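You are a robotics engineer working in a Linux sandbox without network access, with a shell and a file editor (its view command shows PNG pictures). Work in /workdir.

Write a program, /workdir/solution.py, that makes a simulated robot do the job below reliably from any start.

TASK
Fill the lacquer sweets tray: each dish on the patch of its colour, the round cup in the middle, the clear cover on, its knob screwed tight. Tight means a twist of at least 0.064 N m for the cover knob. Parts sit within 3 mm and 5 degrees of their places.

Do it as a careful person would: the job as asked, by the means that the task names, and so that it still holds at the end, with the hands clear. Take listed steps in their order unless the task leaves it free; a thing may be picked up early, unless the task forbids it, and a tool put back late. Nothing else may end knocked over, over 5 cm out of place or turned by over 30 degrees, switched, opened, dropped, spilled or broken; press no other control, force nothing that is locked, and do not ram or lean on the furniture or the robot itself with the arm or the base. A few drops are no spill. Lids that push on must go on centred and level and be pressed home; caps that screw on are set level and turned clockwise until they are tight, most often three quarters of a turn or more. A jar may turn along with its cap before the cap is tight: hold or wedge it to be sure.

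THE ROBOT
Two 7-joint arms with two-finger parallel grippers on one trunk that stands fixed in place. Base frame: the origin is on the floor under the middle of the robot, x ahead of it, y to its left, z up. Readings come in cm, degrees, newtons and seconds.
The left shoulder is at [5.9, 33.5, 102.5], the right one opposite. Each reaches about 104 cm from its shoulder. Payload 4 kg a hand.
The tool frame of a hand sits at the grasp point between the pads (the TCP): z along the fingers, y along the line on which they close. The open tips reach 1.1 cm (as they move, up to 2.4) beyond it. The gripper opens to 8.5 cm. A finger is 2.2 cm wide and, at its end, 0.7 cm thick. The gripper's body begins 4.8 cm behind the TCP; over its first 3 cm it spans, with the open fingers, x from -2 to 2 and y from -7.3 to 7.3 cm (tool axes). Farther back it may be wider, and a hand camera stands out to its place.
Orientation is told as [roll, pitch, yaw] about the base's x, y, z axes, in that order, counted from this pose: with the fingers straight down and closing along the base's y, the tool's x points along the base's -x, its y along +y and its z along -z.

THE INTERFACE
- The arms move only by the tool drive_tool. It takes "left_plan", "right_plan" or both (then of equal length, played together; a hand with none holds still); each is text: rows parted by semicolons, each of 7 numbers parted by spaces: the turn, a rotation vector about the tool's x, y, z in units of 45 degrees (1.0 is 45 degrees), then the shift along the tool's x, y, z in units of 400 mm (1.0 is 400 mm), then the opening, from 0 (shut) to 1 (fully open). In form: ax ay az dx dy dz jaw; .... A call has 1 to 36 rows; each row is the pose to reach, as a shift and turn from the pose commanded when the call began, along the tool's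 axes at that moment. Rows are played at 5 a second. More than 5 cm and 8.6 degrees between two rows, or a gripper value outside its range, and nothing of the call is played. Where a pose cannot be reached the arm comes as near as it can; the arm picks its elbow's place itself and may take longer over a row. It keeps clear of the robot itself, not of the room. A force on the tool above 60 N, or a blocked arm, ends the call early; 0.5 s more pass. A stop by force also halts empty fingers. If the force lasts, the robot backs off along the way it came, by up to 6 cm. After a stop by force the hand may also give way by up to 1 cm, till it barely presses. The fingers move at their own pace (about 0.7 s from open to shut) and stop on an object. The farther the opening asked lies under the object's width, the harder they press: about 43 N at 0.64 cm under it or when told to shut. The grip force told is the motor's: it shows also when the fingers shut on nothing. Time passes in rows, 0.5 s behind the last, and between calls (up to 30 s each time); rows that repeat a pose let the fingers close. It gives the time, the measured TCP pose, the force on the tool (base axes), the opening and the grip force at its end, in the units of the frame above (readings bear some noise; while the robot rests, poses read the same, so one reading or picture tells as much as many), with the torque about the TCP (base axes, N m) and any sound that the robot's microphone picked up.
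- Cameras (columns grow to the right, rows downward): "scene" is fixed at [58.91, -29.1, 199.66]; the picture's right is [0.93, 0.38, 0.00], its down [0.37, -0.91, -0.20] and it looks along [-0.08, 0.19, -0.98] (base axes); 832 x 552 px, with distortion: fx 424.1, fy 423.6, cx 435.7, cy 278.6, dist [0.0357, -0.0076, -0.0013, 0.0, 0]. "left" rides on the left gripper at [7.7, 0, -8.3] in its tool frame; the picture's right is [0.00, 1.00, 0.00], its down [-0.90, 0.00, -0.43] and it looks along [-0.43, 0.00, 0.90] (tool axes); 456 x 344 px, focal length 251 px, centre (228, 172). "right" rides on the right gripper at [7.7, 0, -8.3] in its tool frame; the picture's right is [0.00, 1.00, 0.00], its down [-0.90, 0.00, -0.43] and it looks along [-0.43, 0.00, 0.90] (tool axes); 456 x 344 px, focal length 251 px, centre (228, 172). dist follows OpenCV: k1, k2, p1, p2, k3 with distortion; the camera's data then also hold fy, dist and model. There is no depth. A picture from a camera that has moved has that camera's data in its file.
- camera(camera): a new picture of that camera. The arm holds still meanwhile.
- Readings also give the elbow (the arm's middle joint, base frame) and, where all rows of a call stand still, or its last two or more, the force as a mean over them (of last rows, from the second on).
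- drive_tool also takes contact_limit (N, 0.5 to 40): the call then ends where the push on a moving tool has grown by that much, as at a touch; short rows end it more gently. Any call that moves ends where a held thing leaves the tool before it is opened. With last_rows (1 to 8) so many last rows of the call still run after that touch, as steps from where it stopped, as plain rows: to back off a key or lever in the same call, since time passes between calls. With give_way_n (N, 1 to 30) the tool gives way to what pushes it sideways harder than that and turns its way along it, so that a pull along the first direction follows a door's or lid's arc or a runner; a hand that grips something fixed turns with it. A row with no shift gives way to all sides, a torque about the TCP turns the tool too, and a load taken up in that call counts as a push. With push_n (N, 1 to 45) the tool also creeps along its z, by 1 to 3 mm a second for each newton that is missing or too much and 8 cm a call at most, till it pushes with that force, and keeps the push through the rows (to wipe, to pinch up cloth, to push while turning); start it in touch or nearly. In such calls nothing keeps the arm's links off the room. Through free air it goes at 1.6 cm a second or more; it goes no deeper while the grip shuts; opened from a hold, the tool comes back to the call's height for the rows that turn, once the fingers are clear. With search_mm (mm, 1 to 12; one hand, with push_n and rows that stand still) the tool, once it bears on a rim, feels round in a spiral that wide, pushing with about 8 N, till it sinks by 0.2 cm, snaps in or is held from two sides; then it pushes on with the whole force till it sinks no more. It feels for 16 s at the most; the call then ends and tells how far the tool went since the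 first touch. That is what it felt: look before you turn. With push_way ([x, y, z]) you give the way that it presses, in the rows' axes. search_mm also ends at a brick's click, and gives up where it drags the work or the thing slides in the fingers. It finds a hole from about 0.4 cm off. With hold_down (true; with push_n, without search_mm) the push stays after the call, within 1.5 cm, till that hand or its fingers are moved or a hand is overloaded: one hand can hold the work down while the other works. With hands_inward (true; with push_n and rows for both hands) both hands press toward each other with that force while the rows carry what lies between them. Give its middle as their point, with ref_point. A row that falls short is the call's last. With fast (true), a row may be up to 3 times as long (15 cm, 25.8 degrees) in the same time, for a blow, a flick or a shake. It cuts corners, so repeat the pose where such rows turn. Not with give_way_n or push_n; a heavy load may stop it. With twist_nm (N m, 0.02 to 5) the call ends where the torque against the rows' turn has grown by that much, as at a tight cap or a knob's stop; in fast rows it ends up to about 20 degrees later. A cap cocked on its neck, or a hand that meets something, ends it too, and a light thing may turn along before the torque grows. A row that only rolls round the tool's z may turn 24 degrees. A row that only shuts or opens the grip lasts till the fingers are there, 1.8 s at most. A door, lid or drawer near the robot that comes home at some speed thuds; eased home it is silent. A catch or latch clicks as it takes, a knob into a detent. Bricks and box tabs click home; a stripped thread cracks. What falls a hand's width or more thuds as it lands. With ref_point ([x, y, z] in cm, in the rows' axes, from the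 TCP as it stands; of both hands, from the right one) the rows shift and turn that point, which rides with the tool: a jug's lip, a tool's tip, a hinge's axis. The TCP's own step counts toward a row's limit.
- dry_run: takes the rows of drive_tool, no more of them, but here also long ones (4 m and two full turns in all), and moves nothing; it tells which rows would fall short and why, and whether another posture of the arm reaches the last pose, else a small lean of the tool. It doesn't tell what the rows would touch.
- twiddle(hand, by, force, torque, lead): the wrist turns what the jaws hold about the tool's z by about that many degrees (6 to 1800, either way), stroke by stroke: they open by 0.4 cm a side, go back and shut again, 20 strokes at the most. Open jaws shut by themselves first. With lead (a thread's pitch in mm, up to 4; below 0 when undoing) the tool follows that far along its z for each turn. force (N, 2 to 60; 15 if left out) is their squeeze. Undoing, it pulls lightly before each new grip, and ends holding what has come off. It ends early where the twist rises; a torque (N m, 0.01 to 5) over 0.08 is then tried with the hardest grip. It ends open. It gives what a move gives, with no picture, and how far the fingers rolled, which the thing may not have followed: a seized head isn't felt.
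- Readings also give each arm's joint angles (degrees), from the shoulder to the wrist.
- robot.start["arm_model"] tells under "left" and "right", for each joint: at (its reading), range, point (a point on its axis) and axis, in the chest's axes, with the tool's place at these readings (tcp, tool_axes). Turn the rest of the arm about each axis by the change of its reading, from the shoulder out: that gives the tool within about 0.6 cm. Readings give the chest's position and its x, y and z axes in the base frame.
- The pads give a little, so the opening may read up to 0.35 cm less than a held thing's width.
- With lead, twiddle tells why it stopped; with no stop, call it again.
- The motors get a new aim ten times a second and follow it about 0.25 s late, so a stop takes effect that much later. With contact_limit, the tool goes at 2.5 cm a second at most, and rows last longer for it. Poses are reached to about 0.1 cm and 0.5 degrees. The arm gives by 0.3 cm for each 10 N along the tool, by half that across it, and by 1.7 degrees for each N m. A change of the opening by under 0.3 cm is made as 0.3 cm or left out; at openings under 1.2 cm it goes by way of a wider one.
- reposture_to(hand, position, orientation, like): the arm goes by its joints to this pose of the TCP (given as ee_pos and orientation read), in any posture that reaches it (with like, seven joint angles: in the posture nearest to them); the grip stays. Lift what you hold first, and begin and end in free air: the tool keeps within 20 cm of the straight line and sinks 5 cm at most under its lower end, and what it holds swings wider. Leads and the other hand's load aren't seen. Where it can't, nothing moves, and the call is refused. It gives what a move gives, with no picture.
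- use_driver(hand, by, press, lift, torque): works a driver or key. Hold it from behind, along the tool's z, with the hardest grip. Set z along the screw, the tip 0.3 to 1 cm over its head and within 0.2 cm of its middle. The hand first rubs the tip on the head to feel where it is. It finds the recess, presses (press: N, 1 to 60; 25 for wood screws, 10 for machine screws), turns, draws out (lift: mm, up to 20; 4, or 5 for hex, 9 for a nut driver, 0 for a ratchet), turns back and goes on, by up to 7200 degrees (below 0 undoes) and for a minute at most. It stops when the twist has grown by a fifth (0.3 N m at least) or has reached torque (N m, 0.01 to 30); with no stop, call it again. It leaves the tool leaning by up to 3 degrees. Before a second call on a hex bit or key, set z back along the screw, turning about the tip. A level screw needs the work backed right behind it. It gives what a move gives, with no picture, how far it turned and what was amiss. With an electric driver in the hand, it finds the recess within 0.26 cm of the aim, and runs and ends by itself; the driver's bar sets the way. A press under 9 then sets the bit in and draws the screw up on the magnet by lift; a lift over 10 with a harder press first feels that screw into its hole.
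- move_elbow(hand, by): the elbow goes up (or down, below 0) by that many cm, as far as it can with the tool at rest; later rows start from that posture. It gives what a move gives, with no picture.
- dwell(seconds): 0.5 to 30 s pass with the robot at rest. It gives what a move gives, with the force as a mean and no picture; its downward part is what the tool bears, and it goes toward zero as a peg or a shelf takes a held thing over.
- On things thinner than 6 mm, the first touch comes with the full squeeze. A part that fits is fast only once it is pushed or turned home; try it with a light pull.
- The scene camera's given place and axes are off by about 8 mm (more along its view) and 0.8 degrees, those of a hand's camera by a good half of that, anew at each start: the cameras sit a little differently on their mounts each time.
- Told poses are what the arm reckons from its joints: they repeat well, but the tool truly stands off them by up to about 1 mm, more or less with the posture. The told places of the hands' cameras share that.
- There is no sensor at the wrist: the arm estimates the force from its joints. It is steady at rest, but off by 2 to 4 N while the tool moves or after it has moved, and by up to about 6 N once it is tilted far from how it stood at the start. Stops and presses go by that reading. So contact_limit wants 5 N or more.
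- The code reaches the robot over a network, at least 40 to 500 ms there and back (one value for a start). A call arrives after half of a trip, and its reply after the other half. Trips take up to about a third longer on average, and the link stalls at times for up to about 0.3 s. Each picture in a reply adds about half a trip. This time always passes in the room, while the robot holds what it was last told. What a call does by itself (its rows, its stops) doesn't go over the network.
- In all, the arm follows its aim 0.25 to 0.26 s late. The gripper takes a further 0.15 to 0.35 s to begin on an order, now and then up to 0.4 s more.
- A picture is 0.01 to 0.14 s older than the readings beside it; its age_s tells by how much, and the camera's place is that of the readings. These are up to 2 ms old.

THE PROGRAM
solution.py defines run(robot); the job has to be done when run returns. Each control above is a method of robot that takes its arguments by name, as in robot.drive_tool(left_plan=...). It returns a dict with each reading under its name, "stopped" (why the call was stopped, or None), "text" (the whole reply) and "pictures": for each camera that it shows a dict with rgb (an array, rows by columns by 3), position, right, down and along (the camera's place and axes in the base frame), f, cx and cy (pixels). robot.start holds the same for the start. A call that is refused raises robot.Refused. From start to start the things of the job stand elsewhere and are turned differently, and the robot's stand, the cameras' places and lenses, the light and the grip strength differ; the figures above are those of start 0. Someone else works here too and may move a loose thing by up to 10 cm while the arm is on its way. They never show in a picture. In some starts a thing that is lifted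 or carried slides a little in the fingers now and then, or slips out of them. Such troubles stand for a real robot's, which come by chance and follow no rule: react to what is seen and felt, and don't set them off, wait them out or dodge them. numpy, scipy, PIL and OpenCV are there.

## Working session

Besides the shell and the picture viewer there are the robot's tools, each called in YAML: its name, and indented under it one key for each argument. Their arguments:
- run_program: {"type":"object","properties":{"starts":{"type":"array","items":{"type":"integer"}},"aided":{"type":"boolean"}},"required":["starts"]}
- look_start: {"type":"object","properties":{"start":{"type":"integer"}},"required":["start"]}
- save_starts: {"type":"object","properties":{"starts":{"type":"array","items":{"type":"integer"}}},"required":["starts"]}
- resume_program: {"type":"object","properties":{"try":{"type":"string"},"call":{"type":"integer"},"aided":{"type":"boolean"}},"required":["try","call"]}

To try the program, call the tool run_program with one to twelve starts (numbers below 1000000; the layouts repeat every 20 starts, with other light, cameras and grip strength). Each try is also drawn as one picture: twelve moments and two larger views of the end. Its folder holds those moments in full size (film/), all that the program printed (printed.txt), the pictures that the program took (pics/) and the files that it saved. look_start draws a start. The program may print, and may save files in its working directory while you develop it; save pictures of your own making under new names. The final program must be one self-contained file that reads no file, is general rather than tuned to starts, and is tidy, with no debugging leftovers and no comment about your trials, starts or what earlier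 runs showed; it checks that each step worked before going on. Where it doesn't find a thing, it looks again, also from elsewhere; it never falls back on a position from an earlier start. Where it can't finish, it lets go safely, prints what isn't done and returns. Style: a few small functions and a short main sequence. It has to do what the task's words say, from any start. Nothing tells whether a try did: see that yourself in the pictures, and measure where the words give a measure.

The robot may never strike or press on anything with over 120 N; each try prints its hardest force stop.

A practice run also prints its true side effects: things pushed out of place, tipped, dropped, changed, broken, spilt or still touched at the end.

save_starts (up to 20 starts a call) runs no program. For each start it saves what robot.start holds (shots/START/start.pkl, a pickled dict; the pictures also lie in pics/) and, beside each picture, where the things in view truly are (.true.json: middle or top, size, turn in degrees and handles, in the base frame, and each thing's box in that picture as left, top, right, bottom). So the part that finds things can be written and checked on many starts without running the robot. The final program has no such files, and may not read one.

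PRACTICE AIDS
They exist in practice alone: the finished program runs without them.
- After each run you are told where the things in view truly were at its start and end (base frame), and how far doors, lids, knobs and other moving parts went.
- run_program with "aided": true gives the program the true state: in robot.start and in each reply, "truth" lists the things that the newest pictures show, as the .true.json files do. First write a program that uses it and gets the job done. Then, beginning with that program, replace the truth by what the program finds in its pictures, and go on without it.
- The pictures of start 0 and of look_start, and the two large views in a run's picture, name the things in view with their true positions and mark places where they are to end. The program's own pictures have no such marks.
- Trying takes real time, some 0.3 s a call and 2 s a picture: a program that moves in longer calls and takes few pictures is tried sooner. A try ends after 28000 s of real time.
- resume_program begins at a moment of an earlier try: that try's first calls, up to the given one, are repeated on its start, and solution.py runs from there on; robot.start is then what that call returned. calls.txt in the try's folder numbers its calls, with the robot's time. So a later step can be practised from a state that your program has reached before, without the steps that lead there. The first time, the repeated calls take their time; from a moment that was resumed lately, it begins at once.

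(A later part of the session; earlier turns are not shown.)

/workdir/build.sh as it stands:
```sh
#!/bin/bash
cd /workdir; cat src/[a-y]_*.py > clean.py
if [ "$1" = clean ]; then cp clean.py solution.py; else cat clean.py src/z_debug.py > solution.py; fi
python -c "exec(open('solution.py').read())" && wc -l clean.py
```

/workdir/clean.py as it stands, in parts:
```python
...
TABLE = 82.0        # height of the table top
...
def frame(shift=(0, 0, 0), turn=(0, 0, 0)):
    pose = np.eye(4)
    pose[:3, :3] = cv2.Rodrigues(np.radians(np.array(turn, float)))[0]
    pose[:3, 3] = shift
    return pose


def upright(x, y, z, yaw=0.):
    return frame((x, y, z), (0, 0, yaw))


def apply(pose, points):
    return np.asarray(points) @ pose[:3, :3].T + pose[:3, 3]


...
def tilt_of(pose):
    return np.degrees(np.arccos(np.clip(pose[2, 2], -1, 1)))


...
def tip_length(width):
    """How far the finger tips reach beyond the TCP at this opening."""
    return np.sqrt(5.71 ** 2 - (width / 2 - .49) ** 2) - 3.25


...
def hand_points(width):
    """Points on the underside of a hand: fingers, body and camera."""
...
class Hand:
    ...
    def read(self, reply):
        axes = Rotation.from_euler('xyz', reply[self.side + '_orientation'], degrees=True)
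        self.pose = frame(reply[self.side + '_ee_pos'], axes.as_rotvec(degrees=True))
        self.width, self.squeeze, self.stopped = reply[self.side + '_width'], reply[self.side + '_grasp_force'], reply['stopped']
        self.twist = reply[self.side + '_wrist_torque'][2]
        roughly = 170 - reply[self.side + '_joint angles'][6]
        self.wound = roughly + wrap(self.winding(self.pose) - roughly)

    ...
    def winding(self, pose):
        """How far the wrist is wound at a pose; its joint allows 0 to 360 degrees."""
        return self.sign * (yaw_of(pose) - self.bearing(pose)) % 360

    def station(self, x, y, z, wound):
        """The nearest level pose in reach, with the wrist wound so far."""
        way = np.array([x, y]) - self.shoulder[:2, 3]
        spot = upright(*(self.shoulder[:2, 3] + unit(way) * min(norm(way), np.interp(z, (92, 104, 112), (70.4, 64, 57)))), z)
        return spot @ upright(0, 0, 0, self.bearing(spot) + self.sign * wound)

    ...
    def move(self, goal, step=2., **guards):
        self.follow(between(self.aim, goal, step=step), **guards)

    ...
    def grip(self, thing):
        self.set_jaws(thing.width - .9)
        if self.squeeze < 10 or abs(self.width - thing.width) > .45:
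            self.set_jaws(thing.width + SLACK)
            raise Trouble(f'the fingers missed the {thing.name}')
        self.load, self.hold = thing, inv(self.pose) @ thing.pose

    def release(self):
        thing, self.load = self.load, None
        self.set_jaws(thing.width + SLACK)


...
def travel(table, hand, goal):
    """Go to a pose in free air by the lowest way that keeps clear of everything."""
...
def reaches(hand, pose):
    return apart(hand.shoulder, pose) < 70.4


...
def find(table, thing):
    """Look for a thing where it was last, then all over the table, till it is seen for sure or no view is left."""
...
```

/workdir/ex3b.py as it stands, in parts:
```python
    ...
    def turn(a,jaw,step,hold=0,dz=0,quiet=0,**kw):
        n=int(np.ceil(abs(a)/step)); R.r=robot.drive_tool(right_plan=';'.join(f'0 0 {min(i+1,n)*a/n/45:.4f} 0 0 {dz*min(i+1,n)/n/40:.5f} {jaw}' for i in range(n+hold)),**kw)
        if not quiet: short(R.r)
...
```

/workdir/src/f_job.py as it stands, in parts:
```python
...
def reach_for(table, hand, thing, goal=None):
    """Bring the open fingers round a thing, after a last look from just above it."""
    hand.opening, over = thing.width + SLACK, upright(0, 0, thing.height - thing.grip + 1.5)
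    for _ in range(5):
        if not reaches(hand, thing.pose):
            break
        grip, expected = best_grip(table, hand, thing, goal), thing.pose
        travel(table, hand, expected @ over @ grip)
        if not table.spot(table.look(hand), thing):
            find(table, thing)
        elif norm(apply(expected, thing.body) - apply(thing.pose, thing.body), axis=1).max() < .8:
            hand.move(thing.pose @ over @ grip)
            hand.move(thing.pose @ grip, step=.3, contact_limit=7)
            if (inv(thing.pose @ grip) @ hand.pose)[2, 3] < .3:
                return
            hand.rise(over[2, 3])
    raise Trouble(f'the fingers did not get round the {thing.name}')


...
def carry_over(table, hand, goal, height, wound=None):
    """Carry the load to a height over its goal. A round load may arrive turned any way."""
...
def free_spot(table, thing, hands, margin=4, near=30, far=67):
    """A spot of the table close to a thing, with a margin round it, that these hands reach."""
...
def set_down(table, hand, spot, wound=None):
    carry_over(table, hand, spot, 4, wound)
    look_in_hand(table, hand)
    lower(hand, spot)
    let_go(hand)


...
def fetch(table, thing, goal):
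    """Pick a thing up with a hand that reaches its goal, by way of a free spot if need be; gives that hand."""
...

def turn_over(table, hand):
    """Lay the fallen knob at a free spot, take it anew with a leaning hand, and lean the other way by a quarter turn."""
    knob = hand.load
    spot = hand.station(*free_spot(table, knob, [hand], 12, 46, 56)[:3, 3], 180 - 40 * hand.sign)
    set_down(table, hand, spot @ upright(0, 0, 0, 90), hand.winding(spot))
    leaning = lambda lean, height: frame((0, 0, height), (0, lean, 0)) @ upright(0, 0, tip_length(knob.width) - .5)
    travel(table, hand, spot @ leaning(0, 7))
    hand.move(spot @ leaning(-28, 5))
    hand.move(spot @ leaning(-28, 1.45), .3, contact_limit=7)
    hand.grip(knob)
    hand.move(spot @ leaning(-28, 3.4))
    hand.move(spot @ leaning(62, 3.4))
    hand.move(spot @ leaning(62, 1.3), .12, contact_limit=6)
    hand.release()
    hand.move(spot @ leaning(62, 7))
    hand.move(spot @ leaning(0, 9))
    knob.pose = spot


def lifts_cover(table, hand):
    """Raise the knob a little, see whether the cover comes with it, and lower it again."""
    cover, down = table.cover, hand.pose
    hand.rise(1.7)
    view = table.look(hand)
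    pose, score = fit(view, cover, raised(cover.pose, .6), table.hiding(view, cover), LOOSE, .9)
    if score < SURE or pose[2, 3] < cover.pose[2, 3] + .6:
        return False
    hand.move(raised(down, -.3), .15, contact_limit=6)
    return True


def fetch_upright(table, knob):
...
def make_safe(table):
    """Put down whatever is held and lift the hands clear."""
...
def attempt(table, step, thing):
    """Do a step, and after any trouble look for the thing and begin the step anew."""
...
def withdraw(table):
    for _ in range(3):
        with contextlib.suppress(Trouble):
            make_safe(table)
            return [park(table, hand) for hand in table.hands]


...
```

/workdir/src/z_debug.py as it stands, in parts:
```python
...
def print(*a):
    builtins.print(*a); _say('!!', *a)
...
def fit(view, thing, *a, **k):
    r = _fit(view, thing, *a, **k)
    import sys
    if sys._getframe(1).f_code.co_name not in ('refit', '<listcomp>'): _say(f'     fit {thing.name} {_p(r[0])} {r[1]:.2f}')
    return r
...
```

```bash
cd /workdir && python - <<'EOF'
def between(f,a,b,new):
    s=open(f).read(); i=s.index(a); j=s.index(b,i) if b else len(s); open(f,'w').write(s[:i]+new+s[j:])
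F='src/f_job.py'
between(F,'def turn_over','def lifts_cover','''def leaning(spot, lean, height):
    """The hand's pose that leans about a point between its pads, at a height over a spot."""
    return spot @ frame((0, 0, height), (0, lean, 0)) @ upright(0, 0, tip_length(3) - .5)


def turn_over(table, hand):
    """Lay the fallen knob at a free spot, take it anew with a leaning hand, and lean the other way by a quarter turn."""
    knob, obstacles = hand.load, table.obstacles(hand.load)
    place = free_spot(table, knob, [hand], 12, 45, 57)[:3, 3]
    room = lambda spot: obstacles.query([apply(leaning(spot, lean, 1.5), hand_points(4)) for lean in (-28, 62)])[0].min()
    spot = max((hand.station(*place, 180 + aslant * hand.sign) for aslant in (-40, 40, -70)), key=room)
    set_down(table, hand, spot @ upright(0, 0, 0, 90), hand.winding(spot))
    travel(table, hand, leaning(spot, 0, 7))
    hand.move(leaning(spot, -28, 5))
    hand.move(leaning(spot, -28, 1.45), .3, contact_limit=7)
    hand.grip(knob)
    hand.move(leaning(spot, -28, 3.4))
    hand.move(leaning(spot, 62, 3.4))
    hand.move(leaning(spot, 62, 1.3), .12, contact_limit=6)
    hand.release()
    hand.move(leaning(spot, 62, 7))
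    hand.move(leaning(spot, 0, 9))


''')
EOF
cat > b2.py <<'EOF'
def body(table, robot):
    find(table, table.knob)
    attempt(table, start_knob, table.knob)
    attempt(table, screw, table.cover)
    attempt(table, close, table.cover)
    print(attempt(table, tighten, table.cover))
    withdraw(table)
EOF
python mkresume.py 014_start24 283 b2.py
```

```text
1039 clean.py
```

resume_program:
  try: "014_start24"
  call: 281

```text
start 24: the program ran to its end; ended at 1087 s after 166 calls; force stops 0; side effects: none; picture: runs/017_start24/film.png
truly, at the start (base frame, cm): lacquer sweets tray middle [60.7, 12.6, 83.0], turned -89.0 degrees; red sweets dish middle [68.0, 28.5, 83.5], turned -2.0 degrees; yellow sweets dish middle [54.4, 44.2, 83.5], turned 65.0 degrees; green sweets dish middle [69.2, -3.5, 83.5], turned 180.0 degrees; pink sweets dish middle [55.5, 29.5, 83.5], turned 33.0 degrees; blue sweets dish middle [68.8, 41.5, 83.5], turned 131.0 degrees; purple sweets dish middle [54.0, -5.1, 83.5], turned -111.0 degrees; round sweets cup middle [66.9, -12.0, 84.2], turned 136.0 degrees; clear tray cover middle [57.6, -35.0, 85.0], turned 131.0 degrees; cover knob middle [58.2, -14.7, 83.5], turned -75.0 degrees; lime middle [78.0, -37.0, 84.0], turned -80.0 degrees; pestle middle [78.0, 25.0, 90.0], turned -90.0 degrees
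truly, at the end (base frame, cm): lacquer sweets tray middle [61.2, 12.6, 83.0], turned -87.0 degrees; red sweets dish middle [66.8, 12.9, 84.3], turned -87.0 degrees; yellow sweets dish middle [63.7, 17.7, 84.3], turned -27.0 degrees; green sweets dish middle [58.1, 17.2, 84.3], turned 33.0 degrees; pink sweets dish middle [55.5, 12.2, 84.3], turned 93.0 degrees; blue sweets dish middle [58.7, 7.5, 84.3], turned 153.0 degrees; purple sweets dish middle [64.4, 7.8, 84.3], turned -146.0 degrees; round sweets cup middle [61.2, 12.5, 85.0], turned 158.0 degrees; clear tray cover middle [61.3, 12.6, 85.8], turned 161.0 degrees; cover knob middle [61.3, 12.6, 89.6], turned -71.0 degrees
0.25999999999999995
```

```bash
cd /workdir && cat runs/017_start24/debug.txt | sed -e 's/the commanded pose.*//' -e 's/stopped in row/STOP/' -e "s/(right hand)//; s/(left hand)//" | cut -c1-190 | grep -v "^     search knob\(180\|0\) .* 0\.[0-5]"| head -215
```

```text
> find  knob
  1 t649.9 r n4 (57.89,-23.12,98.96 y-84.0 t0.2) w95 j7 85.7 jaw 2.04 0.0 F[-1.1, 1.0, -1.6] Tz -0.01   
  2 LOOK right
     search knob90 (52.74,-22.38,82.00 y-116.2 t0.0) 0.84
     search knob90 (52.74,-22.38,82.00 y-116.2 t0.0) 0.84
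> start_knob  knob
> pick  right knob
  3 t656.1 r n20 (52.75,-22.36,88.82 y175.4 t0.3) w198 j7 -1.4 jaw 3.96 0.1 F[-0.7, 0.4, 0.0] Tz -0.03   
  4 t657.8 r n4 (52.71,-22.34,88.85 y153.8 t0.1) w220 j7 -20.4 jaw 3.96 0.1 F[-0.5, 0.2, -1.0] Tz -0.07   
  5 LOOK right
     search knob90 (52.74,-22.39,82.00 y-117.5 t0.0) 0.89
     search knob90 (52.74,-22.39,82.00 y-117.5 t0.0) 0.89
  6 t659.7 r n1 (52.73,-22.36,88.87 y152.5 t0.1) w221 j7 -21.4 jaw 3.96 0.0 F[-0.1, 0.3, -1.0] Tz -0.07   
  7 t663.0 r n12 (52.73,-22.43,85.19 y152.5 t0.1) w221 j7 -19.8 jaw 3.96 0.0 F[0.3, 0.3, 0.4] Tz 0.1 {'contact_limit': 7}  
  8 t665.1 r n1 (52.75,-22.43,85.28 y152.5 t0.1) w221 j7 -19.8 jaw 2.88 26.3 F[0.5, 0.5, 0.6] Tz 0.1   
  9 t666.2 r n1 (52.73,-22.41,86.80 y152.5 t0.1) w221 j7 -20.6 jaw 2.88 26.3 F[0.0, 0.2, -3.0] Tz -0.03   
> turn_over  right
  10 t667.6 r n2 (52.76,-22.40,89.34 y152.5 t0.1) w221 j7 -21.9 jaw 2.88 26.5 F[0.2, 0.2, -2.1] Tz 0.0   
  11 t670.1 r n8 (57.99,-11.99,89.24 y162.2 t0.1) w220 j7 -23.9 jaw 2.88 26.9 F[-0.3, -0.4, -0.6] Tz -0.06   
  12 LOOK right
     fit knob (58.12,-12.01,86.08 y-107.8 t0.2) 0.98
     fit knob (58.13,-12.00,86.07 y-107.0 t0.2) 0.98
     fit knob (58.13,-12.00,86.08 y-107.0 t0.2) 0.98
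     fit knob (58.18,-12.04,86.13 y-107.8 t2.1) 0.98
     fit knob (58.21,-11.98,86.16 y-104.9 t1.3) 0.94
     fit knob (58.06,-12.25,86.16 y-121.3 t2.2) 0.84
     hold (0.02,-0.03,-3.28 y90.0 t0.1) -> (-0.14,-0.01,-3.16 y90.0 t0.1) [0.   0.   0.07]
> lower right
  13 t672.1 r n1 (57.88,-11.96,89.26 y162.2 t0.1) w220 j7 -23.9 jaw 2.88 26.1 F[0.5, -0.3, -0.6] Tz 0.06   
  14 t677.0 r n20 (57.90,-11.99,86.87 y162.2 t0.1) w220 j7 -23.3 jaw 2.88 26.2 F[-0.4, 1.3, 2.0] Tz 0.06 {'contact_limit': 6}  
  15 t681.9 r n19 (57.89,-12.04,85.25 y162.7 t0.1) w220 j7 -22.5 jaw 2.88 26.0 F[-0.5, 0.2, 1.1] Tz -0.04 {'contact_limit': 6} STOP 19 : the force on the tool changed by as much as was asked
   < lower 0.08954677913295939
> let_go right
  16 t683.4 r n1 (57.90,-12.03,85.25 y162.7 t0.1) w220 j7 -22.5 jaw 4.0 0.1 F[-0.3, 0.3, 0.7] Tz -0.05   
  17 t684.9 r n3 (57.82,-11.99,90.32 y162.7 t0.1) w220 j7 -24.2 jaw 4.0 0.1 F[0.4, -0.5, -2.4] Tz -0.07   
  18 t686.7 r n4 (57.95,-11.94,90.87 y162.2 t0.1) w220 j7 -24.8 jaw 4.0 0.0 F[0.4, 0.0, -2.1] Tz -0.04   
  19 t688.5 r n4 (58.83,-12.22,88.67 y162.6 t27.6) w219 j7 -25.3 jaw 4.0 0.1 F[-0.4, 0.0, 0.5] Tz 0.13   
  20 t691.8 r n12 (58.83,-12.26,85.10 y162.5 t27.6) w219 j7 -23.9 jaw 4.0 0.1 F[-1.1, 1.0, 1.3] Tz 0.15 {'contact_limit': 7}  
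  21 t694.4 r n1 (58.82,-12.31,85.07 y162.2 t27.9) w220 j7 -24.1 jaw 2.88 26.3 F[0.0, 0.6, 0.3] Tz 0.01   
  22 t695.5 r n1 (58.78,-12.26,87.07 y162.2 t27.8) w220 j7 -25.0 jaw 2.88 26.1 F[0.3, 1.1, -1.6] Tz 0.05   
  23 t699.0 r n12 (56.44,-11.53,86.27 y162.1 t62.2) w221 j7 -57.9 jaw 2.88 26.6 F[0.8, 0.6, -3.2] Tz -0.29   
  24 t702.9 r n18 (56.47,-11.49,84.91 y162.1 t62.0) w221 j7 -58.6 jaw 2.88 26.5 F[1.3, 0.4, -0.3] Tz -0.17 {'contact_limit': 6} STOP 14 : the force on the tool changed by as much as was aske
  25 t704.4 r n1 (56.47,-11.49,84.91 y162.1 t62.0) w221 j7 -58.6 jaw 4.0 0.0 F[1.5, 0.4, -1.0] Tz -0.2   
  26 t706.0 r n3 (56.42,-11.47,89.89 y162.7 t61.9) w221 j7 -54.8 jaw 4.0 0.1 F[1.4, 0.5, -2.2] Tz -0.35   
  27 t708.8 r n9 (58.00,-11.94,92.92 y162.4 t0.3) w220 j7 -23.1 jaw 4.0 0.0 F[0.8, -0.2, -0.4] Tz 0.05   
> pick  right knob
  28 t710.9 r n6 (52.71,-10.30,88.18 y162.9 t0.2) w223 j7 -23.8 jaw 4.0 0.1 F[0.5, 0.4, -0.6] Tz -0.05   
  29 t715.6 r n12 (52.49,-10.29,84.11 y162.8 t89.4) w224 j7 -4.2 jaw 4.0 0.1 F[-0.8, 1.1, 0.7] Tz -0.24 {'contact_limit': 10}  
  30 LOOK right
     search knob0 (57.85,-11.95,82.00 y-107.3 t0.0) 0.96
     search knob90 (58.22,-12.05,82.00 y-105.1 t0.0) 0.50
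     search knob0 (57.85,-11.95,82.00 y-107.3 t0.0) 0.96
  31 t719.7 r n12 (52.76,-10.31,88.28 y162.5 t0.7) w224 j7 -6.0 jaw 4.0 0.0 F[0.0, -0.1, -1.2] Tz -0.03   
  32 t722.0 r n6 (57.85,-11.90,88.79 y162.9 t0.4) w220 j7 -5.2 jaw 4.0 0.1 F[0.6, 0.2, -0.9] Tz -0.01   
  33 LOOK right
     search knob0 (58.04,-11.81,82.00 y-107.3 t0.0) 0.91
     search knob90 (57.52,-11.65,82.00 y73.7 t0.0) 0.33
     search knob0 (58.04,-11.81,82.00 y-107.3 t0.0) 0.91
  34 t724.0 r n1 (58.06,-11.81,88.87 y162.9 t0.4) w220 j7 -5.5 jaw 4.0 0.0 F[0.4, 0.2, -0.7] Tz 0.01   
  35 t727.4 r n12 (58.02,-11.85,85.26 y162.9 t0.3) w220 j7 -4.1 jaw 4.0 0.2 F[1.0, -0.1, 1.1] Tz -0.01 {'contact_limit': 7}  
  36 t729.6 r n1 (58.01,-11.84,85.18 y162.4 t0.4) w220 j7 -4.5 jaw 2.88 26.6 F[1.2, 0.3, 0.8] Tz 0.06   
  37 t730.7 r n1 (58.03,-11.80,86.79 y162.5 t0.3) w220 j7 -5.4 jaw 2.88 26.6 F[-0.1, 0.6, -2.4] Tz 0.02   
> set_on  right cover  
  38 t732.1 r n2 (57.95,-11.77,89.16 y162.4 t0.4) w220 j7 -6.2 jaw 2.88 26.1 F[1.6, 0.6, -2.6] Tz -0.04   
  39 t737.1 r n20 (57.73,-34.85,94.00 y-156.6 t0.1) w155 j7 54.2 jaw 2.88 27.1 F[0.3, 1.1, -1.2] Tz -0.01   
  40 t741.8 r n19 (57.69,-34.88,94.01 y-26.7 t0.1) w25 j7 166.5 jaw 2.88 26.8 F[-0.1, -0.2, -1.2] Tz -0.11   
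  41 LOOK right
     fit knob (57.67,-34.88,90.51 y63.6 t0.2) 0.73
     fit knob (57.67,-34.88,90.51 y63.6 t0.2) 0.73
     fit knob (57.67,-34.88,90.51 y63.6 t0.2) 0.73
     fit knob (57.67,-34.94,90.52 y63.6 t2.4) 0.71
     fit knob (57.69,-34.84,90.55 y63.5 t2.6) 0.73
     fit knob (57.68,-34.87,90.53 y63.6 t0.9) 0.73
     hold (-0.04,-0.03,-3.18 y90.3 t0.4) -> (-0.02,-0.00,-3.50 y90.3 t0.4) [-0. -0. -0.]
     search cover (57.50,-34.84,82.00 y0.0 t0.0) 0.94
> lower right 
  42 t743.8 r n1 (57.50,-34.85,93.96 y-26.7 t0.2) w25 j7 166.5 jaw 2.88 26.9 F[0.8, -0.5, -1.0] Tz -0.04   
  43 t748.8 r n20 (57.50,-34.87,91.63 y-26.8 t0.1) w25 j7 165.0 jaw 2.88 26.8 F[0.7, 1.4, 0.8] Tz 0.1 {'contact_limit': 6}  
  44 t751.3 r n7 (57.53,-34.89,91.37 y-26.8 t0.1) w25 j7 165.2 jaw 2.88 27.0 F[0.1, 0.9, 0.7] Tz 0.08 {'contact_limit': 6} STOP 7 : the force on the tool changed by as much as was asked; 
   < lower 0.04830464735439932
   < set_on 0.04830464735439932
  45 t760.7 r n34 (57.55,-34.88,91.21 y33.4 t0.5) w325 j7 -103.3 jaw 2.88 26.8 F[-1.7, 0.0, 8.8] Tz -0.03 {'push_n': 8}  
> lifts_cover  right
  46 t761.9 r n1 (57.54,-34.83,92.38 y33.4 t0.5) w325 j7 -104.0 jaw 2.88 26.6 F[0.2, -0.4, -3.3] Tz -0.08   
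  47 LOOK right
     fit cover (57.53,-34.85,83.12 y0.0 t0.4) 0.77
  48 t765.9 r n10 (57.60,-34.87,91.20 y33.3 t0.5) w325 j7 -103.6 jaw 2.88 26.7 F[0.0, 0.6, 0.5] Tz -0.03 {'contact_limit': 6} STOP 10 : the force on the tool changed by as much as was asked;
   < lifts_cover True
> let_go right
  49 t767.4 r n1 (57.60,-34.87,91.20 y33.3 t0.5) w325 j7 -103.6 jaw 3.96 0.1 F[-0.1, 0.6, 0.4] Tz -0.02   
  50 t769.0 r n3 (57.52,-34.86,96.26 y33.3 t0.5) w325 j7 -106.5 jaw 3.96 0.0 F[0.8, 0.8, -2.9] Tz -0.02   
> screw  cover
  51 t770.9 r n4 (57.45,-34.84,94.36 y30.3 t0.3) w328 j7 -108.0 jaw 3.96 0.1 F[-0.8, 0.9, 0.1] Tz 0.04   
  52 LOOK right
     search cover (57.58,-34.83,82.00 y0.0 t0.0) 0.82
  53 t772.7 r n1 (57.55,-34.87,94.35 y30.2 t0.2) w328 j7 -108.1 jaw 3.96 0.0 F[-1.3, 0.7, -0.6] Tz 0.0   
  54 t776.0 r n12 (57.57,-34.82,90.91 y30.3 t0.2) w328 j7 -106.2 jaw 3.96 0.0 F[0.2, 1.3, 0.0] Tz 0.05 {'contact_limit': 7}  
> stroke right cover 
  55 t781.1 r n13 (57.56,-34.84,90.90 y-19.9 t0.2) w18 j7 119.7 jaw 3.96 0.0 F[0.5, 1.1, -0.4] Tz -0.09   
  56 t782.2 r n1 (57.56,-34.84,90.91 y-19.9 t0.2) w18 j7 119.8 jaw 3.96 0.1 F[0.2, 0.8, -0.4] Tz -0.06   
  57 t783.4 r n1 (57.57,-34.80,90.96 y-29.9 t0.1) w28 j7 110.7 jaw 3.96 0.1 F[1.0, 0.6, -1.0] Tz 0.0   
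  58 t785.7 r n1 (57.57,-34.83,91.02 y-29.9 t0.1) w28 j7 110.8 jaw 2.92 26.7 F[1.3, 0.5, -0.8] Tz 0.0   
  59 t795.0 r n29 (57.58,-34.81,90.85 y29.9 t0.2) w329 j7 -145.8 jaw 2.92 26.6 F[-3.5, 0.0, 10.7] Tz -0.04 {'push_n': 10, 'twist_nm': 0.25}  
  60 t796.9 r n1 (57.58,-34.81,90.86 y29.9 t0.1) w329 j7 -145.8 jaw 3.96 0.1 F[0.3, 0.1, -1.0] Tz -0.05   
   < stroke 0.010000000000000002
> stroke right cover 
  61 t802.8 r n13 (57.61,-34.87,90.18 y-20.0 t0.2) w18 j7 120.0 jaw 3.96 0.3 F[0.3, 0.4, -0.9] Tz -0.07   
  62 t804.0 r n1 (57.61,-34.77,90.80 y-20.1 t0.1) w19 j7 120.1 jaw 3.96 0.1 F[0.1, 0.3, -4.0] Tz -0.04   
  63 t805.1 r n1 (57.60,-34.81,90.75 y-30.0 t0.3) w29 j7 111.1 jaw 3.96 0.0 F[0.1, 0.5, -1.5] Tz 0.05   
  64 t807.5 r n1 (57.60,-34.81,90.77 y-29.8 t0.3) w28 j7 111.2 jaw 2.92 25.9 F[0.0, 0.3, -1.4] Tz 0.04   
  65 t816.8 r n29 (57.62,-34.79,90.60 y30.1 t0.2) w328 j7 -145.0 jaw 2.88 26.3 F[-3.4, 0.7, 11.1] Tz 0.08 {'push_n': 10, 'twist_nm': 0.25}  
  66 t818.8 r n1 (57.61,-34.80,90.60 y30.1 t0.2) w328 j7 -145.0 jaw 3.96 0.2 F[0.4, 0.4, -0.2] Tz 0.09   
   < stroke -0.009999999999999995
> stroke right cover 
  67 t824.5 r n13 (57.61,-34.79,89.97 y-19.9 t0.1) w18 j7 118.1 jaw 3.96 0.1 F[0.4, 0.3, -0.9] Tz -0.02   
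  68 t825.6 r n1 (57.60,-34.71,90.61 y-20.2 t0.0) w19 j7 118.2 jaw 3.96 0.2 F[0.5, -0.1, -1.7] Tz 0.05   
  69 t826.8 r n1 (57.59,-34.74,90.59 y-30.2 t0.1) w29 j7 109.2 jaw 3.96 0.0 F[0.2, 0.7, -1.5] Tz -0.03   
  70 t829.1 r n1 (57.60,-34.77,90.64 y-30.1 t0.1) w29 j7 109.3 jaw 2.88 26.3 F[0.4, 0.4, -1.3] Tz 0.01   
  71 t838.4 r n29 (57.61,-34.77,90.48 y30.0 t0.1) w329 j7 -147.1 jaw 2.88 26.7 F[-3.1, 0.8, 8.2] Tz 0.09 {'push_n': 10, 'twist_nm': 0.25}  
  72 t840.4 r n1 (57.61,-34.78,90.48 y29.9 t0.1) w329 j7 -147.2 jaw 3.96 0.2 F[-0.1, 0.3, -1.0] Tz 0.04   
   < stroke 0.049999999999999996
  73 t841.9 r n3 (57.61,-34.70,94.87 y29.9 t0.1) w329 j7 -147.1 jaw 3.96 0.1 F[0.3, -0.2, -1.6] Tz -0.11   
   < screw -0.009999999999999995
> close  cover
> review  blue dish purple dish pink dish red dish green dish yellow dish cup
  74 t846.9 r n20 (39.98,-44.02,107.99 y81.7 t0.1) w261 j7 -79.4 jaw 3.96 0.0 F[0.0, 0.1, -1.1] Tz 0.03   
  75 t851.8 r n20 (39.98,-44.07,107.99 y-129.0 t0.1) w112 j7 68.8 jaw 3.96 0.0 F[-0.2, -0.4, -0.4] Tz -0.04   
  76 t855.5 r n14 (40.01,-44.04,107.99 y-32.1 t0.2) w15 j7 164.7 jaw 3.96 0.0 F[0.4, 1.0, -0.9] Tz 0.04   
  77 t860.3 l n19 (61.05,12.50,99.02 y-5.7 t0.1) w15 j7 167.5 jaw 6.84 0.1 F[-0.2, 1.6, 2.3] Tz 0.38   
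  78 LOOK left
     search tray (61.06,12.53,82.00 y3.6 t0.0) 0.93
     seated? blue dish (-0.04,0.11,0.00 y0.4 t0.0) 0.89
     seated? purple dish (0.00,0.11,0.00 y0.8 t0.0) 0.98
     seated? pink dish (-0.05,0.00,0.00 y-0.1 t0.0) 1.00
     seated? red dish (-0.11,0.02,0.00 y0.2 t0.0) 0.82
     seated? green dish (-0.10,0.00,0.00 y-0.1 t0.0) 0.98
     seated? yellow dish (0.00,0.01,0.00 y-0.0 t0.0) 0.90
     seated? cup (0.04,-0.05,0.00 y-0.0 t0.0) 1.00
   < review True blu(-0.04,0.11,0.00 y0.4 t0.0) pur(0.00,0.11,0.00 y0.8 t0.0) pin(-0.05,0.00,0.00 y-0.1 t0.0) red(-0.11,0.02,0.00 y0.2 t0.0) gre(-0.10,0.00,0.00 y-0.1 t0.0) yel(0.00,0.01,0.0
> bring  cover
> pick  right cover
  79 t865.9 l n19 (40.00,44.06,108.05 y32.0 t0.1) w15 j7 169.0 jaw 6.84 0.2 F[0.7, -1.5, 1.5] Tz 0.13   
  80 t869.5 r n13 (57.73,-34.82,93.78 y-15.3 t0.3) w14 j7 156.7 jaw 3.96 0.0 F[-1.6, 0.4, -0.6] Tz -0.12   
  81 LOOK right
     search cover (57.65,-34.72,82.00 y179.8 t0.0) 0.90
  82 t871.3 r n1 (57.62,-34.70,94.35 y-15.4 t0.3) w14 j7 156.6 jaw 3.96 0.1 F[-1.6, -0.5, -2.0] Tz -0.1   
  83 t874.7 r n12 (57.66,-34.75,90.94 y-15.4 t0.4) w14 j7 155.2 jaw 3.96 0.1 F[1.3, 0.0, -0.2] Tz 0.08 {'contact_limit': 7}  
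  84 t876.7 r n1 (57.65,-34.75,90.95 y-15.4 t0.4) w14 j7 155.2 jaw 3.0 26.2 F[1.3, -0.1, -0.2] Tz 0.09   
  85 t877.9 r n1 (57.60,-34.76,92.40 y-15.4 t0.4) w14 j7 155.6 jaw 3.0 26.9 F[0.3, 1.3, -4.5] Tz -0.04   
> set_aside  right left
  86 t879.3 r n2 (57.60,-34.78,95.00 y-15.4 t0.1) w14 j7 156.5 jaw 3.0 26.3 F[0.7, 0.2, -3.6] Tz -0.02   
  87 t883.0 r n14 (57.94,-8.02,95.04 y6.2 t0.0) w20 j7 148.9 jaw 3.0 27.0 F[0.2, -0.4, -2.4] Tz -0.05   
  88 LOOK right
     fit cover (57.88,-7.96,86.09 y-158.6 t0.6) 0.91
     fit cover (57.88,-7.96,86.09 y-158.6 t0.6) 0.90
     fit cover (57.88,-7.96,86.09 y-158.6 t0.6) 0.90
     fit cover (57.88,-7.96,86.09 y-158.6 t0.6) 0.91
     fit cover (57.88,-7.96,86.09 y-158.6 t0.6) 0.90
     fit cover (57.88,-7.96,86.09 y-158.6 t0.6) 0.91
     hold (-0.04,0.10,-8.95 y-164.8 t0.4) -> (-0.05,0.07,-8.95 y-164.8 t0.6) [-0.09 -0.1  -0.  ]
> lower right
  89 t884.8 r n1 (57.95,-8.02,95.02 y6.3 t0.5) w20 j7 148.6 jaw 3.0 26.3 F[-0.6, 0.3, -2.8] Tz 0.05   
  90 t889.8 r n20 (57.96,-8.03,92.68 y6.3 t0.5) w20 j7 148.0 jaw 3.0 26.8 F[-1.3, 0.6, -1.4] Tz 0.08 {'contact_limit': 6}  
  91 t894.5 r n19 (58.04,-8.00,90.95 y6.2 t0.5) w20 j7 147.6 jaw 3.0 26.6 F[-0.1, -0.1, 1.1] Tz 0.03 {'contact_limit': 6} STOP 19 : the force on the tool changed by as much as was asked; 
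   < lower -0.00025833573091915696
> let_go right
  92 t895.9 r n1 (57.94,-7.97,90.94 y6.3 t0.5) w20 j7 147.5 jaw 3.96 0.1 F[0.3, 0.2, 0.8] Tz -0.05   
  93 t897.5 r n3 (57.97,-7.95,95.96 y6.3 t0.5) w20 j7 148.6 jaw 3.92 0.1 F[0.0, 0.0, -1.6] Tz -0.02   
> pick  left cover
  94 t902.4 r n20 (40.03,-43.99,108.17 y-32.1 t0.2) w15 j7 163.9 jaw 3.92 0.2 F[0.8, 1.9, -2.1] Tz 0.02   
  95 t907.4 l n20 (54.85,1.03,96.60 y-14.3 t0.5) w19 j7 161.5 jaw 3.92 0.1 F[-1.4, 1.4, 1.6] Tz 0.27   
  96 t909.5 l n6 (58.03,-7.97,94.34 y-23.6 t0.1) w15 j7 165.0 jaw 3.92 0.1 F[0.6, 0.1, 1.6] Tz 0.25   
  97 LOOK left
     search cover (58.04,-8.07,82.00 y-158.6 t0.0) 0.95
  98 t911.5 l n1 (58.00,-8.04,94.33 y-23.6 t0.1) w15 j7 164.9 jaw 3.92 0.1 F[-0.6, 0.9, 2.3] Tz 0.23   
  99 t914.8 l n12 (58.03,-8.05,90.91 y-23.6 t0.1) w15 j7 164.7 jaw 3.92 0.1 F[-0.8, -0.3, 1.3] Tz 0.2 {'contact_limit': 7}  
  100 t916.5 l n1 (58.03,-8.05,90.93 y-23.6 t0.1) w15 j7 164.7 jaw 3.0 21.9 F[-0.5, -0.5, 1.8] Tz 0.2   
  101 t917.6 l n1 (57.99,-8.04,92.44 y-23.6 t0.1) w15 j7 164.7 jaw 3.0 21.9 F[-1.0, -0.3, -2.9] Tz 0.1   
> set_on  left tray 
  102 t919.2 l n3 (57.98,-8.03,97.50 y-23.6 t0.1) w15 j7 164.8 jaw 3.0 22.1 F[0.6, -0.8, -0.7] Tz 0.14   
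  103 t922.6 l n12 (61.01,12.54,97.49 y-0.9 t0.3) w20 j7 161.2 jaw 3.0 22.0 F[-0.3, -0.5, -0.6] Tz 0.11   
  104 t924.2 l n1 (60.98,12.47,95.72 y-1.0 t0.2) w20 j7 161.8 jaw 3.0 21.5 F[0.1, -1.4, 1.4] Tz 0.15 {'contact_limit': 10}  
  105 LOOK left
     fit cover (61.04,12.49,86.76 y-136.0 t0.0) 0.88
     fit cover (61.04,12.49,86.76 y-136.0 t0.0) 0.88
     fit cover (61.04,12.49,86.76 y-136.0 t0.0) 0.88
     fit cover (61.04,12.49,86.76 y-136.0 t0.1) 0.84
     fit cover (61.04,12.49,86.76 y-136.0 t0.1) 0.85
     fit cover (61.04,12.49,86.76 y-136.0 t0.1) 0.86
     hold (0.02,0.00,-8.93 y-135.0 t0.1) -> (0.03,0.02,-8.97 y-135.0 t0.2) [-0.07 -0.17 -0.  ]
     search tray (61.04,12.53,82.00 y3.6 t0.0) 0.81
> lower left 
  106 t926.2 l n1 (60.99,12.48,95.76 y-1.0 t0.3) w20 j7 161.8 jaw 3.0 22.0 F[0.1, -1.6, 1.4] Tz 0.13   
  107 t928.7 l n8 (61.01,12.55,93.29 y-1.0 t0.2) w20 j7 161.8 jaw 3.0 21.8 F[-0.5, -0.9, 1.1] Tz 0.08 {'contact_limit': 6}  
   < lower 1.5250526824964794
  108 LOOK left
     fit cover (61.07,12.57,84.34 y-136.0 t0.1) 0.68
     fit cover (61.07,12.57,84.34 y-136.0 t0.1) 0.69
     fit cover (61.07,12.57,84.34 y-136.0 t0.1) 0.69
     fit cover (61.04,12.57,84.30 y-136.0 t0.8) 0.69
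     fit cover (61.04,12.57,84.31 y-136.0 t0.8) 0.68
     fit cover (61.04,12.57,84.31 y-136.0 t0.8) 0.70
     hold (0.03,0.02,-8.97 y-135.0 t0.2) -> (0.03,0.02,-8.95 y-135.0 t0.3) [-0.09 -0.14 -0.  ]
     search tray (61.05,12.53,82.00 y3.5 t0.0) 0.75
> lower left 
  109 t930.6 l n1 (61.02,12.54,93.32 y-1.0 t0.3) w20 j7 161.8 jaw 3.0 22.3 F[-0.5, -0.9, 1.1] Tz 0.08   
  110 t935.3 l n18 (60.98,12.49,91.76 y-1.0 t0.2) w20 j7 161.6 jaw 3.0 21.7 F[-0.9, 0.7, 1.5] Tz 0.14 {'contact_limit': 6} STOP 18 : the force on the tool changed by as much as was asked; 
   < lower 0.010651386412263264
   < set_on 0.010651386412263264
> let_go left
  111 t936.9 l n1 (60.98,12.49,91.76 y-1.0 t0.2) w20 j7 161.6 jaw 3.96 0.1 F[-0.9, 0.5, 1.4] Tz 0.16   
  112 t938.5 l n3 (60.92,12.53,96.68 y-1.0 t0.2) w20 j7 161.3 jaw 3.96 0.1 F[0.8, 0.7, 1.7] Tz 0.07   
> review  cover
  113 t940.2 l n4 (61.01,12.55,99.05 y-1.0 t0.2) w20 j7 161.2 jaw 3.96 0.0 F[0.8, 0.3, 1.1] Tz 0.12   
  114 LOOK left
```

View /workdir/runs/017_start24/film.png

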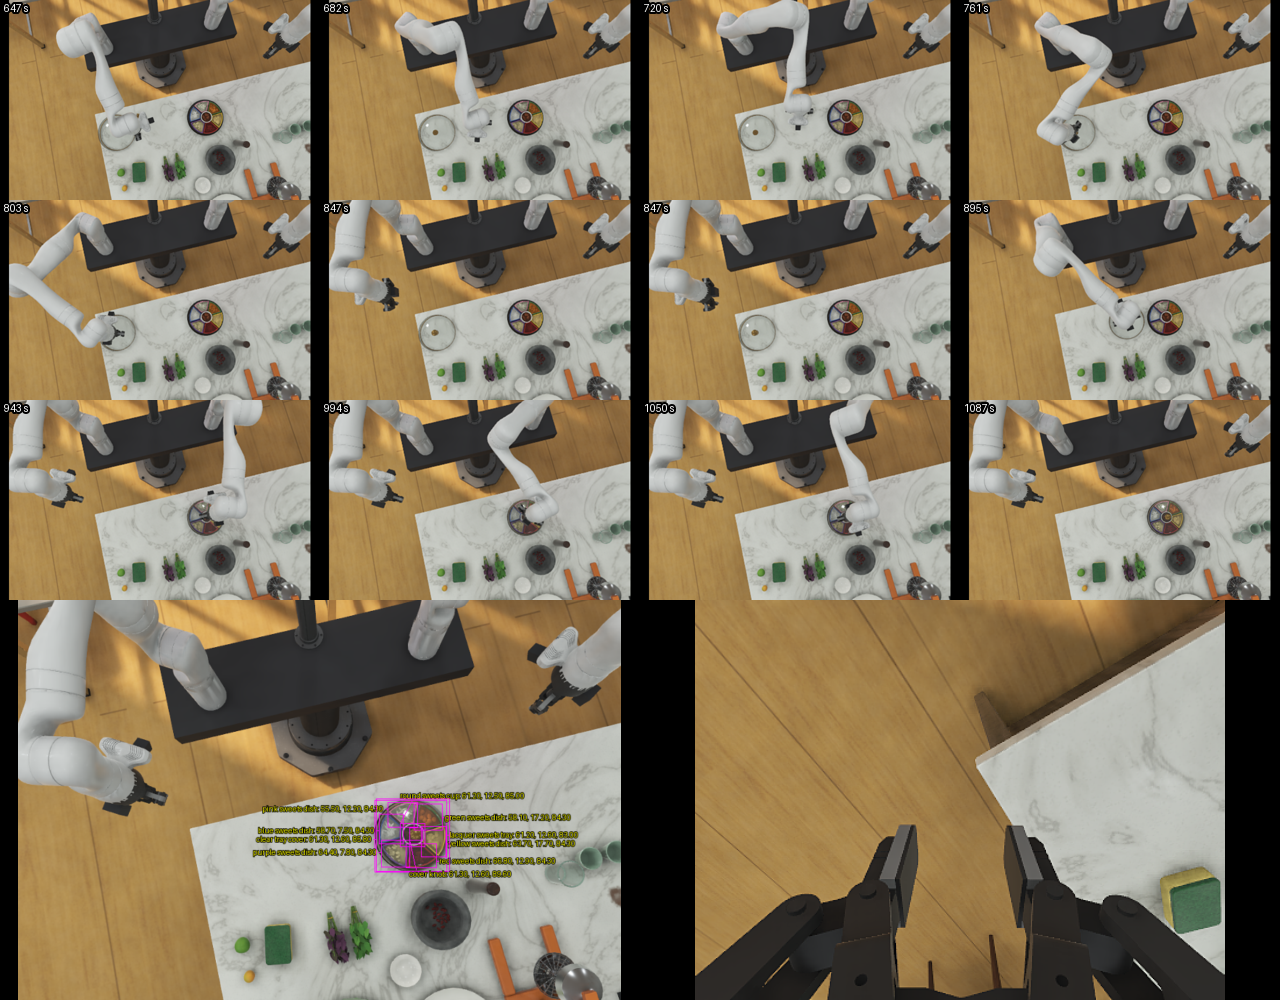

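```bash
cd /workdir && awk '/> tighten/{f=1} f' runs/017_start24/debug.txt | sed -e 's/the commanded pose.*//' -e 's/stopped in row/STOP/' -e "s/(right hand)//; s/(left hand)//" | cut -c1-190 | grep -v "seated?" | head -80
```

```text
> tighten  cover
> review  red dish yellow dish green dish pink dish blue dish purple dish cup cover
  115 t942.6 l n4 (61.09,12.54,98.99 y-1.0 t0.2) w20 j7 161.2 jaw 3.96 0.1 F[0.3, -0.2, 1.2] Tz 0.14   
  116 LOOK left
     search tray (61.07,12.56,82.00 y3.5 t0.0) 0.77
   < review True red(-0.08,0.03,0.00 y-0.2 t0.0) yel(0.01,0.02,0.00 y0.1 t0.0) gre(-0.11,0.01,0.00 y-0.1 t0.0) pin(-0.05,-0.00,0.00 y-0.3 t0.0) blu(-0.04,0.11,0.00 y0.2 t0.0) pur(0.01,0.12,0
> screw  cover 
  117 t945.3 l n5 (60.99,12.54,95.13 y3.5 t0.1) w24 j7 156.9 jaw 3.96 0.0 F[-0.5, 0.4, 1.8] Tz 0.19   
  118 LOOK left
     search cover (60.99,12.51,82.80 y3.5 t0.0) 0.73
  119 t947.0 l n1 (60.99,12.54,95.14 y3.5 t0.1) w24 j7 157.0 jaw 3.96 0.0 F[-0.6, 0.4, 1.6] Tz 0.19   
  120 t950.4 l n12 (60.99,12.43,91.74 y3.5 t0.1) w25 j7 157.5 jaw 3.96 0.1 F[0.3, -1.4, 3.4] Tz 0.06 {'contact_limit': 7}  
> stroke left cover 
  121 t956.5 l n13 (60.93,12.50,91.76 y-46.1 t0.3) w335 j7 -122.1 jaw 3.96 0.1 F[-1.8, -0.3, 1.3] Tz -0.05   
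  122 t957.6 l n1 (60.97,12.49,91.70 y-46.3 t0.2) w335 j7 -121.7 jaw 3.96 0.1 F[-2.0, 2.3, 2.0] Tz -0.02   
  123 t958.8 l n1 (61.03,12.51,91.79 y-56.2 t0.4) w325 j7 -112.6 jaw 3.96 0.1 F[-0.7, 1.6, -0.1] Tz 0.01   
  124 t961.2 l n1 (61.00,12.49,91.76 y-56.1 t0.3) w325 j7 -112.7 jaw 3.0 26.3 F[-0.6, 1.9, 0.0] Tz 0.01   
  125 t967.8 l n29 (61.00,12.49,91.73 y-170.2 t0.2) w211 j7 -10.3 jaw 3.0 26.6 F[-0.9, 0.0, 0.5] Tz 0.2 {'push_n': 10, 'twist_nm': 0.25} STOP 14 : the torque grew by the amount asked; 
  126 t970.4 l n8 (61.00,12.49,91.72 y-178.3 t0.1) w203 j7 -3.1 jaw 3.0 26.5 F[-3.8, 0.7, 7.7] Tz 0.15 {'push_n': 10}  
  127 t972.4 l n1 (61.00,12.49,91.72 y-178.4 t0.1) w203 j7 -3.1 jaw 3.92 0.1 F[-1.5, 0.0, 0.3] Tz 0.17   
   < stroke -0.020000000000000018
> stroke left cover 
  128 t975.4 l n6 (61.01,12.50,91.26 y-48.1 t0.1) w333 j7 -119.0 jaw 3.92 0.1 F[-0.4, 0.6, 0.2] Tz 0.21   
  129 t976.6 l n1 (61.01,12.49,91.68 y-48.4 t0.0) w333 j7 -118.9 jaw 3.92 0.1 F[-1.1, -0.1, -1.0] Tz 0.1   
  130 t977.7 l n1 (61.01,12.50,91.68 y-58.3 t0.1) w323 j7 -109.8 jaw 3.92 0.0 F[-0.9, 0.6, 0.4] Tz 0.12   
  131 t979.3 l n1 (61.06,12.46,91.68 y-58.2 t0.1) w323 j7 -109.9 jaw 2.96 21.9 F[-0.5, -0.6, 0.6] Tz 0.14   
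  132 t986.0 l n29 (61.02,12.51,91.65 y-175.7 t0.1) w205 j7 -3.8 jaw 2.96 21.3 F[-0.7, -0.3, 1.5] Tz 0.31 {'push_n': 10, 'twist_nm': 0.25} STOP 15 : the torque grew by the amount asked; 
  133 t988.6 l n8 (61.02,12.52,91.64 y176.5 t0.3) w197 j7 3.1 jaw 2.96 22.2 F[-4.6, 1.8, 8.6] Tz 0.29 {'push_n': 10}  
  134 t990.5 l n1 (61.02,12.52,91.64 y176.5 t0.2) w197 j7 3.1 jaw 3.92 0.0 F[-2.5, 0.5, 1.0] Tz 0.29   
   < stroke 0.0
> stroke left cover 
  135 t993.8 l n6 (61.06,12.46,91.09 y-53.6 t0.2) w327 j7 -112.3 jaw 3.92 0.0 F[-2.8, -1.2, 1.5] Tz 0.33   
  136 t995.1 l n1 (61.07,12.58,91.72 y-53.7 t0.2) w327 j7 -112.4 jaw 3.96 0.0 F[-0.3, 0.4, -0.2] Tz 0.18   
  137 t996.2 l n1 (61.03,12.57,91.60 y-63.5 t0.1) w317 j7 -103.2 jaw 3.92 0.0 F[-2.3, 0.9, 1.5] Tz 0.22   
  138 t998.0 l n1 (61.04,12.56,91.69 y-63.4 t0.2) w317 j7 -103.4 jaw 3.0 21.2 F[-2.4, 0.7, 1.9] Tz 0.19   
  139 t1008.7 l n29 (61.05,12.50,91.58 y-3.6 t0.3) w17 j7 163.1 jaw 2.96 21.8 F[-2.7, 0.9, 9.4] Tz 0.08 {'push_n': 10, 'twist_nm': 0.25}  
  140 t1010.7 l n1 (61.05,12.50,91.58 y-3.6 t0.2) w17 j7 163.0 jaw 3.96 0.0 F[-0.5, 0.5, 1.6] Tz 0.08   
   < stroke 0.0
> stroke left cover 
  141 t1016.6 l n13 (61.08,12.58,91.02 y-53.6 t0.2) w327 j7 -113.9 jaw 3.92 0.0 F[-0.5, -0.7, 2.6] Tz 0.34   
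  142 t1017.8 l n1 (61.13,12.47,91.59 y-53.7 t0.3) w327 j7 -114.0 jaw 3.92 0.0 F[-0.2, -0.8, 0.9] Tz 0.19   
  143 t1018.9 l n1 (61.11,12.44,91.54 y-63.5 t0.4) w317 j7 -105.1 jaw 3.92 0.0 F[0.3, -0.7, 1.3] Tz 0.19   
  144 t1021.3 l n1 (61.11,12.40,91.56 y-63.4 t0.3) w318 j7 -105.2 jaw 2.96 26.7 F[-0.2, -0.7, 1.6] Tz 0.17   
  145 t1031.9 l n29 (61.27,12.41,91.47 y-3.4 t0.4) w18 j7 160.5 jaw 2.96 26.3 F[-1.2, 1.1, 12.0] Tz 0.05 {'push_n': 10, 'twist_nm': 0.25}  
  146 t1033.8 l n1 (61.27,12.41,91.47 y-3.4 t0.4) w18 j7 160.4 jaw 3.92 0.0 F[-1.5, 1.0, 3.5] Tz 0.04   
   < stroke 0.010000000000000002
> stroke left cover 
  147 t1039.9 l n13 (61.08,12.34,90.77 y-53.6 t0.2) w327 j7 -114.3 jaw 3.92 0.1 F[0.2, 1.8, 2.3] Tz 0.25   
  148 t1041.0 l n1 (61.19,12.50,91.49 y-53.6 t0.2) w327 j7 -114.5 jaw 3.92 0.1 F[-0.1, 0.5, 0.3] Tz 0.17   
  149 t1042.2 l n1 (61.31,12.51,91.45 y-63.5 t0.2) w317 j7 -105.6 jaw 3.92 0.1 F[-1.2, -1.7, 1.7] Tz 0.21   
  150 t1043.7 l n1 (61.26,12.49,91.47 y-63.9 t0.2) w317 j7 -105.2 jaw 3.0 21.7 F[-2.7, -1.4, 1.9] Tz 0.18   
  151 t1049.7 l n29 (61.29,12.51,91.44 y-177.0 t0.1) w204 j7 -3.5 jaw 3.0 21.4 F[-1.6, -0.7, 1.0] Tz 0.26 {'push_n': 10, 'twist_nm': 0.25} STOP 14 : the torque grew by the amount asked; 
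  152 t1052.2 l n8 (61.37,12.52,91.40 y175.6 t0.1) w196 j7 3.2 jaw 2.96 21.4 F[-1.1, -0.2, 7.5] Tz 0.58 {'push_n': 10}  
  153 t1054.2 l n1 (61.37,12.52,91.40 y175.6 t0.1) w196 j7 3.2 jaw 3.92 0.1 F[-0.6, -0.3, 0.8] Tz 0.32   
   < stroke 0.25999999999999995
> stroke left cover 
  154 t1057.3 l n6 (61.28,12.48,90.91 y-54.8 t0.2) w326 j7 -112.5 jaw 3.92 0.1 F[-1.5, -0.8, 0.6] Tz 0.13   
  155 t1058.4 l n1 (61.31,12.52,91.37 y-55.0 t0.1) w326 j7 -112.5 jaw 3.92 0.0 F[-0.9, -0.9, 1.1] Tz -0.01   
  156 t1059.7 l n1 (61.36,12.46,91.36 y-65.0 t0.1) w316 j7 -103.3 jaw 3.92 0.3 F[-1.4, 0.2, 1.2] Tz 0.16   
  157 t1061.7 l n1 (61.32,12.48,91.36 y-65.0 t0.1) w316 j7 -103.3 jaw 2.96 26.5 F[-1.3, -2.0, 1.3] Tz 0.19   
  158 t1064.4 l n5 (61.31,12.51,91.25 y-82.9 t0.1) w298 j7 -86.6 jaw 2.92 24.8 F[-1.8, -1.3, 1.2] Tz 0.08 {'push_n': 10, 'twist_nm': 0.25} STOP 5 : the torque grew by the amount asked; 
  159 t1066.9 l n8 (61.28,12.42,91.23 y-90.1 t0.4) w291 j7 -79.9 jaw 2.92 25.5 F[-3.7, -1.7, 10.6] Tz 0.58 {'push_n': 10}  
  160 t1068.9 l n1 (61.29,12.42,91.23 y-90.1 t0.4) w291 j7 -80.0 jaw 4.0 0.1 F[-0.9, -0.6, 2.7] Tz 0.17   
   < stroke 0.4099999999999999
  161 t1070.4 l n3 (61.34,12.57,95.75 y-90.5 t0.4) w290 j7 -81.8 jaw 3.96 0.1 F[-0.4, 0.7, 0.6] Tz 0.19   
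   < screw 0.25999999999999995
> review  red dish yellow dish green dish pink dish blue dish purple dish cup cover
  162 t1072.3 l n5 (61.07,12.51,98.95 y-90.6 t0.3) w290 j7 -84.0 jaw 3.96 0.0 F[-0.6, 0.6, 0.5] Tz 0.17   
  163 LOOK left
     search tray (61.18,12.53,82.00 y3.3 t0.0) 0.69
   < review True red(-0.04,0.01,0.00 y-0.9 t0.0) yel(0.01,0.02,0.00 y0.3 t0.0) gre(-0.11,0.02,0.00 y-0.3 t0.0) pin(-0.03,0.01,0.00 y-0.3 t0.0) blu(-0.08,0.10,0.00 y0.4 t0.0) pur(-0.01,0.13,0
   < tighten 0.25999999999999995
!! 0.25999999999999995
> make_safe 
  164 t1078.2 l n20 (40.16,44.02,108.03 y-75.1 t0.2) w268 j7 -62.0 jaw 3.96 0.1 F[-1.9, -0.2, 1.7] Tz 0.15   
  165 t1083.2 l n20 (40.11,44.03,108.06 y136.0 t0.2) w119 j7 70.7 jaw 4.0 0.0 F[0.0, -1.1, 0.8] Tz 0.13   
  166 t1087.1 l n15 (40.08,44.03,108.02 y32.1 t0.1) w15 j7 171.4 jaw 4.0 0.0 F[-0.4, -0.6, 1.7] Tz 0.28   
cpu 3.509083027 calls 166 looks 18
tray (61.18,12.53,82.00 y3.3 t0.0)
red dish (66.86,12.86,82.80 y2.3 t0.0)
```

```bash
cd /workdir && python - <<'EOF'
def sub(f, a, b):
    s=open(f).read(); assert s.count(a)==1,(f,a,s.count(a)); open(f,'w').write(s.replace(a,b))
F='src/f_job.py'
sub(F,"""    hand.move(leaning(spot, 0, 9))
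""","""    hand.move(leaning(spot, 0, 9))
    knob.pose = spot
""")
sub(F,"        if not reaches(hand, thing.pose):\n            break","        if not reaches(hand, thing.pose) or tilt_of(thing.pose) > 30:\n            break")
sub('src/z_debug.py',"if sys._getframe(1).f_code.co_name not in ('refit', '<listcomp>')","if sys._getframe(1).f_code.co_name not in ('refit', '<listcomp>', 'look_in_hand')")
EOF
cat > b3.py <<'EOF'
def body(table, robot):
    knob = table.knob
    find(table, knob)
    hand = fetch(table, knob, table.cover.pose)
    hand.hold = hand.hold @ upright(0, 0, 0, 180)
    global look_in_hand
    keep, look_in_hand = look_in_hand, lambda *a: None
    turn_over(table, hand)
    look_in_hand = keep
    for i in range(5):
        try:
            find(table, knob)
            hand = fetch_upright(table, knob)
            carry_over(table, hand, upright(62, -10, TABLE), 3 + i)
            hand.load, hand.opening = None, 3.4
            hand.move(upright(0, -8, 0) @ hand.aim, 1.)
        except Trouble as t: print(t); make_safe(table)
    find(table, knob)
EOF
python mkresume.py 014_start24 283 b3.py
```

```text
1040 clean.py
```

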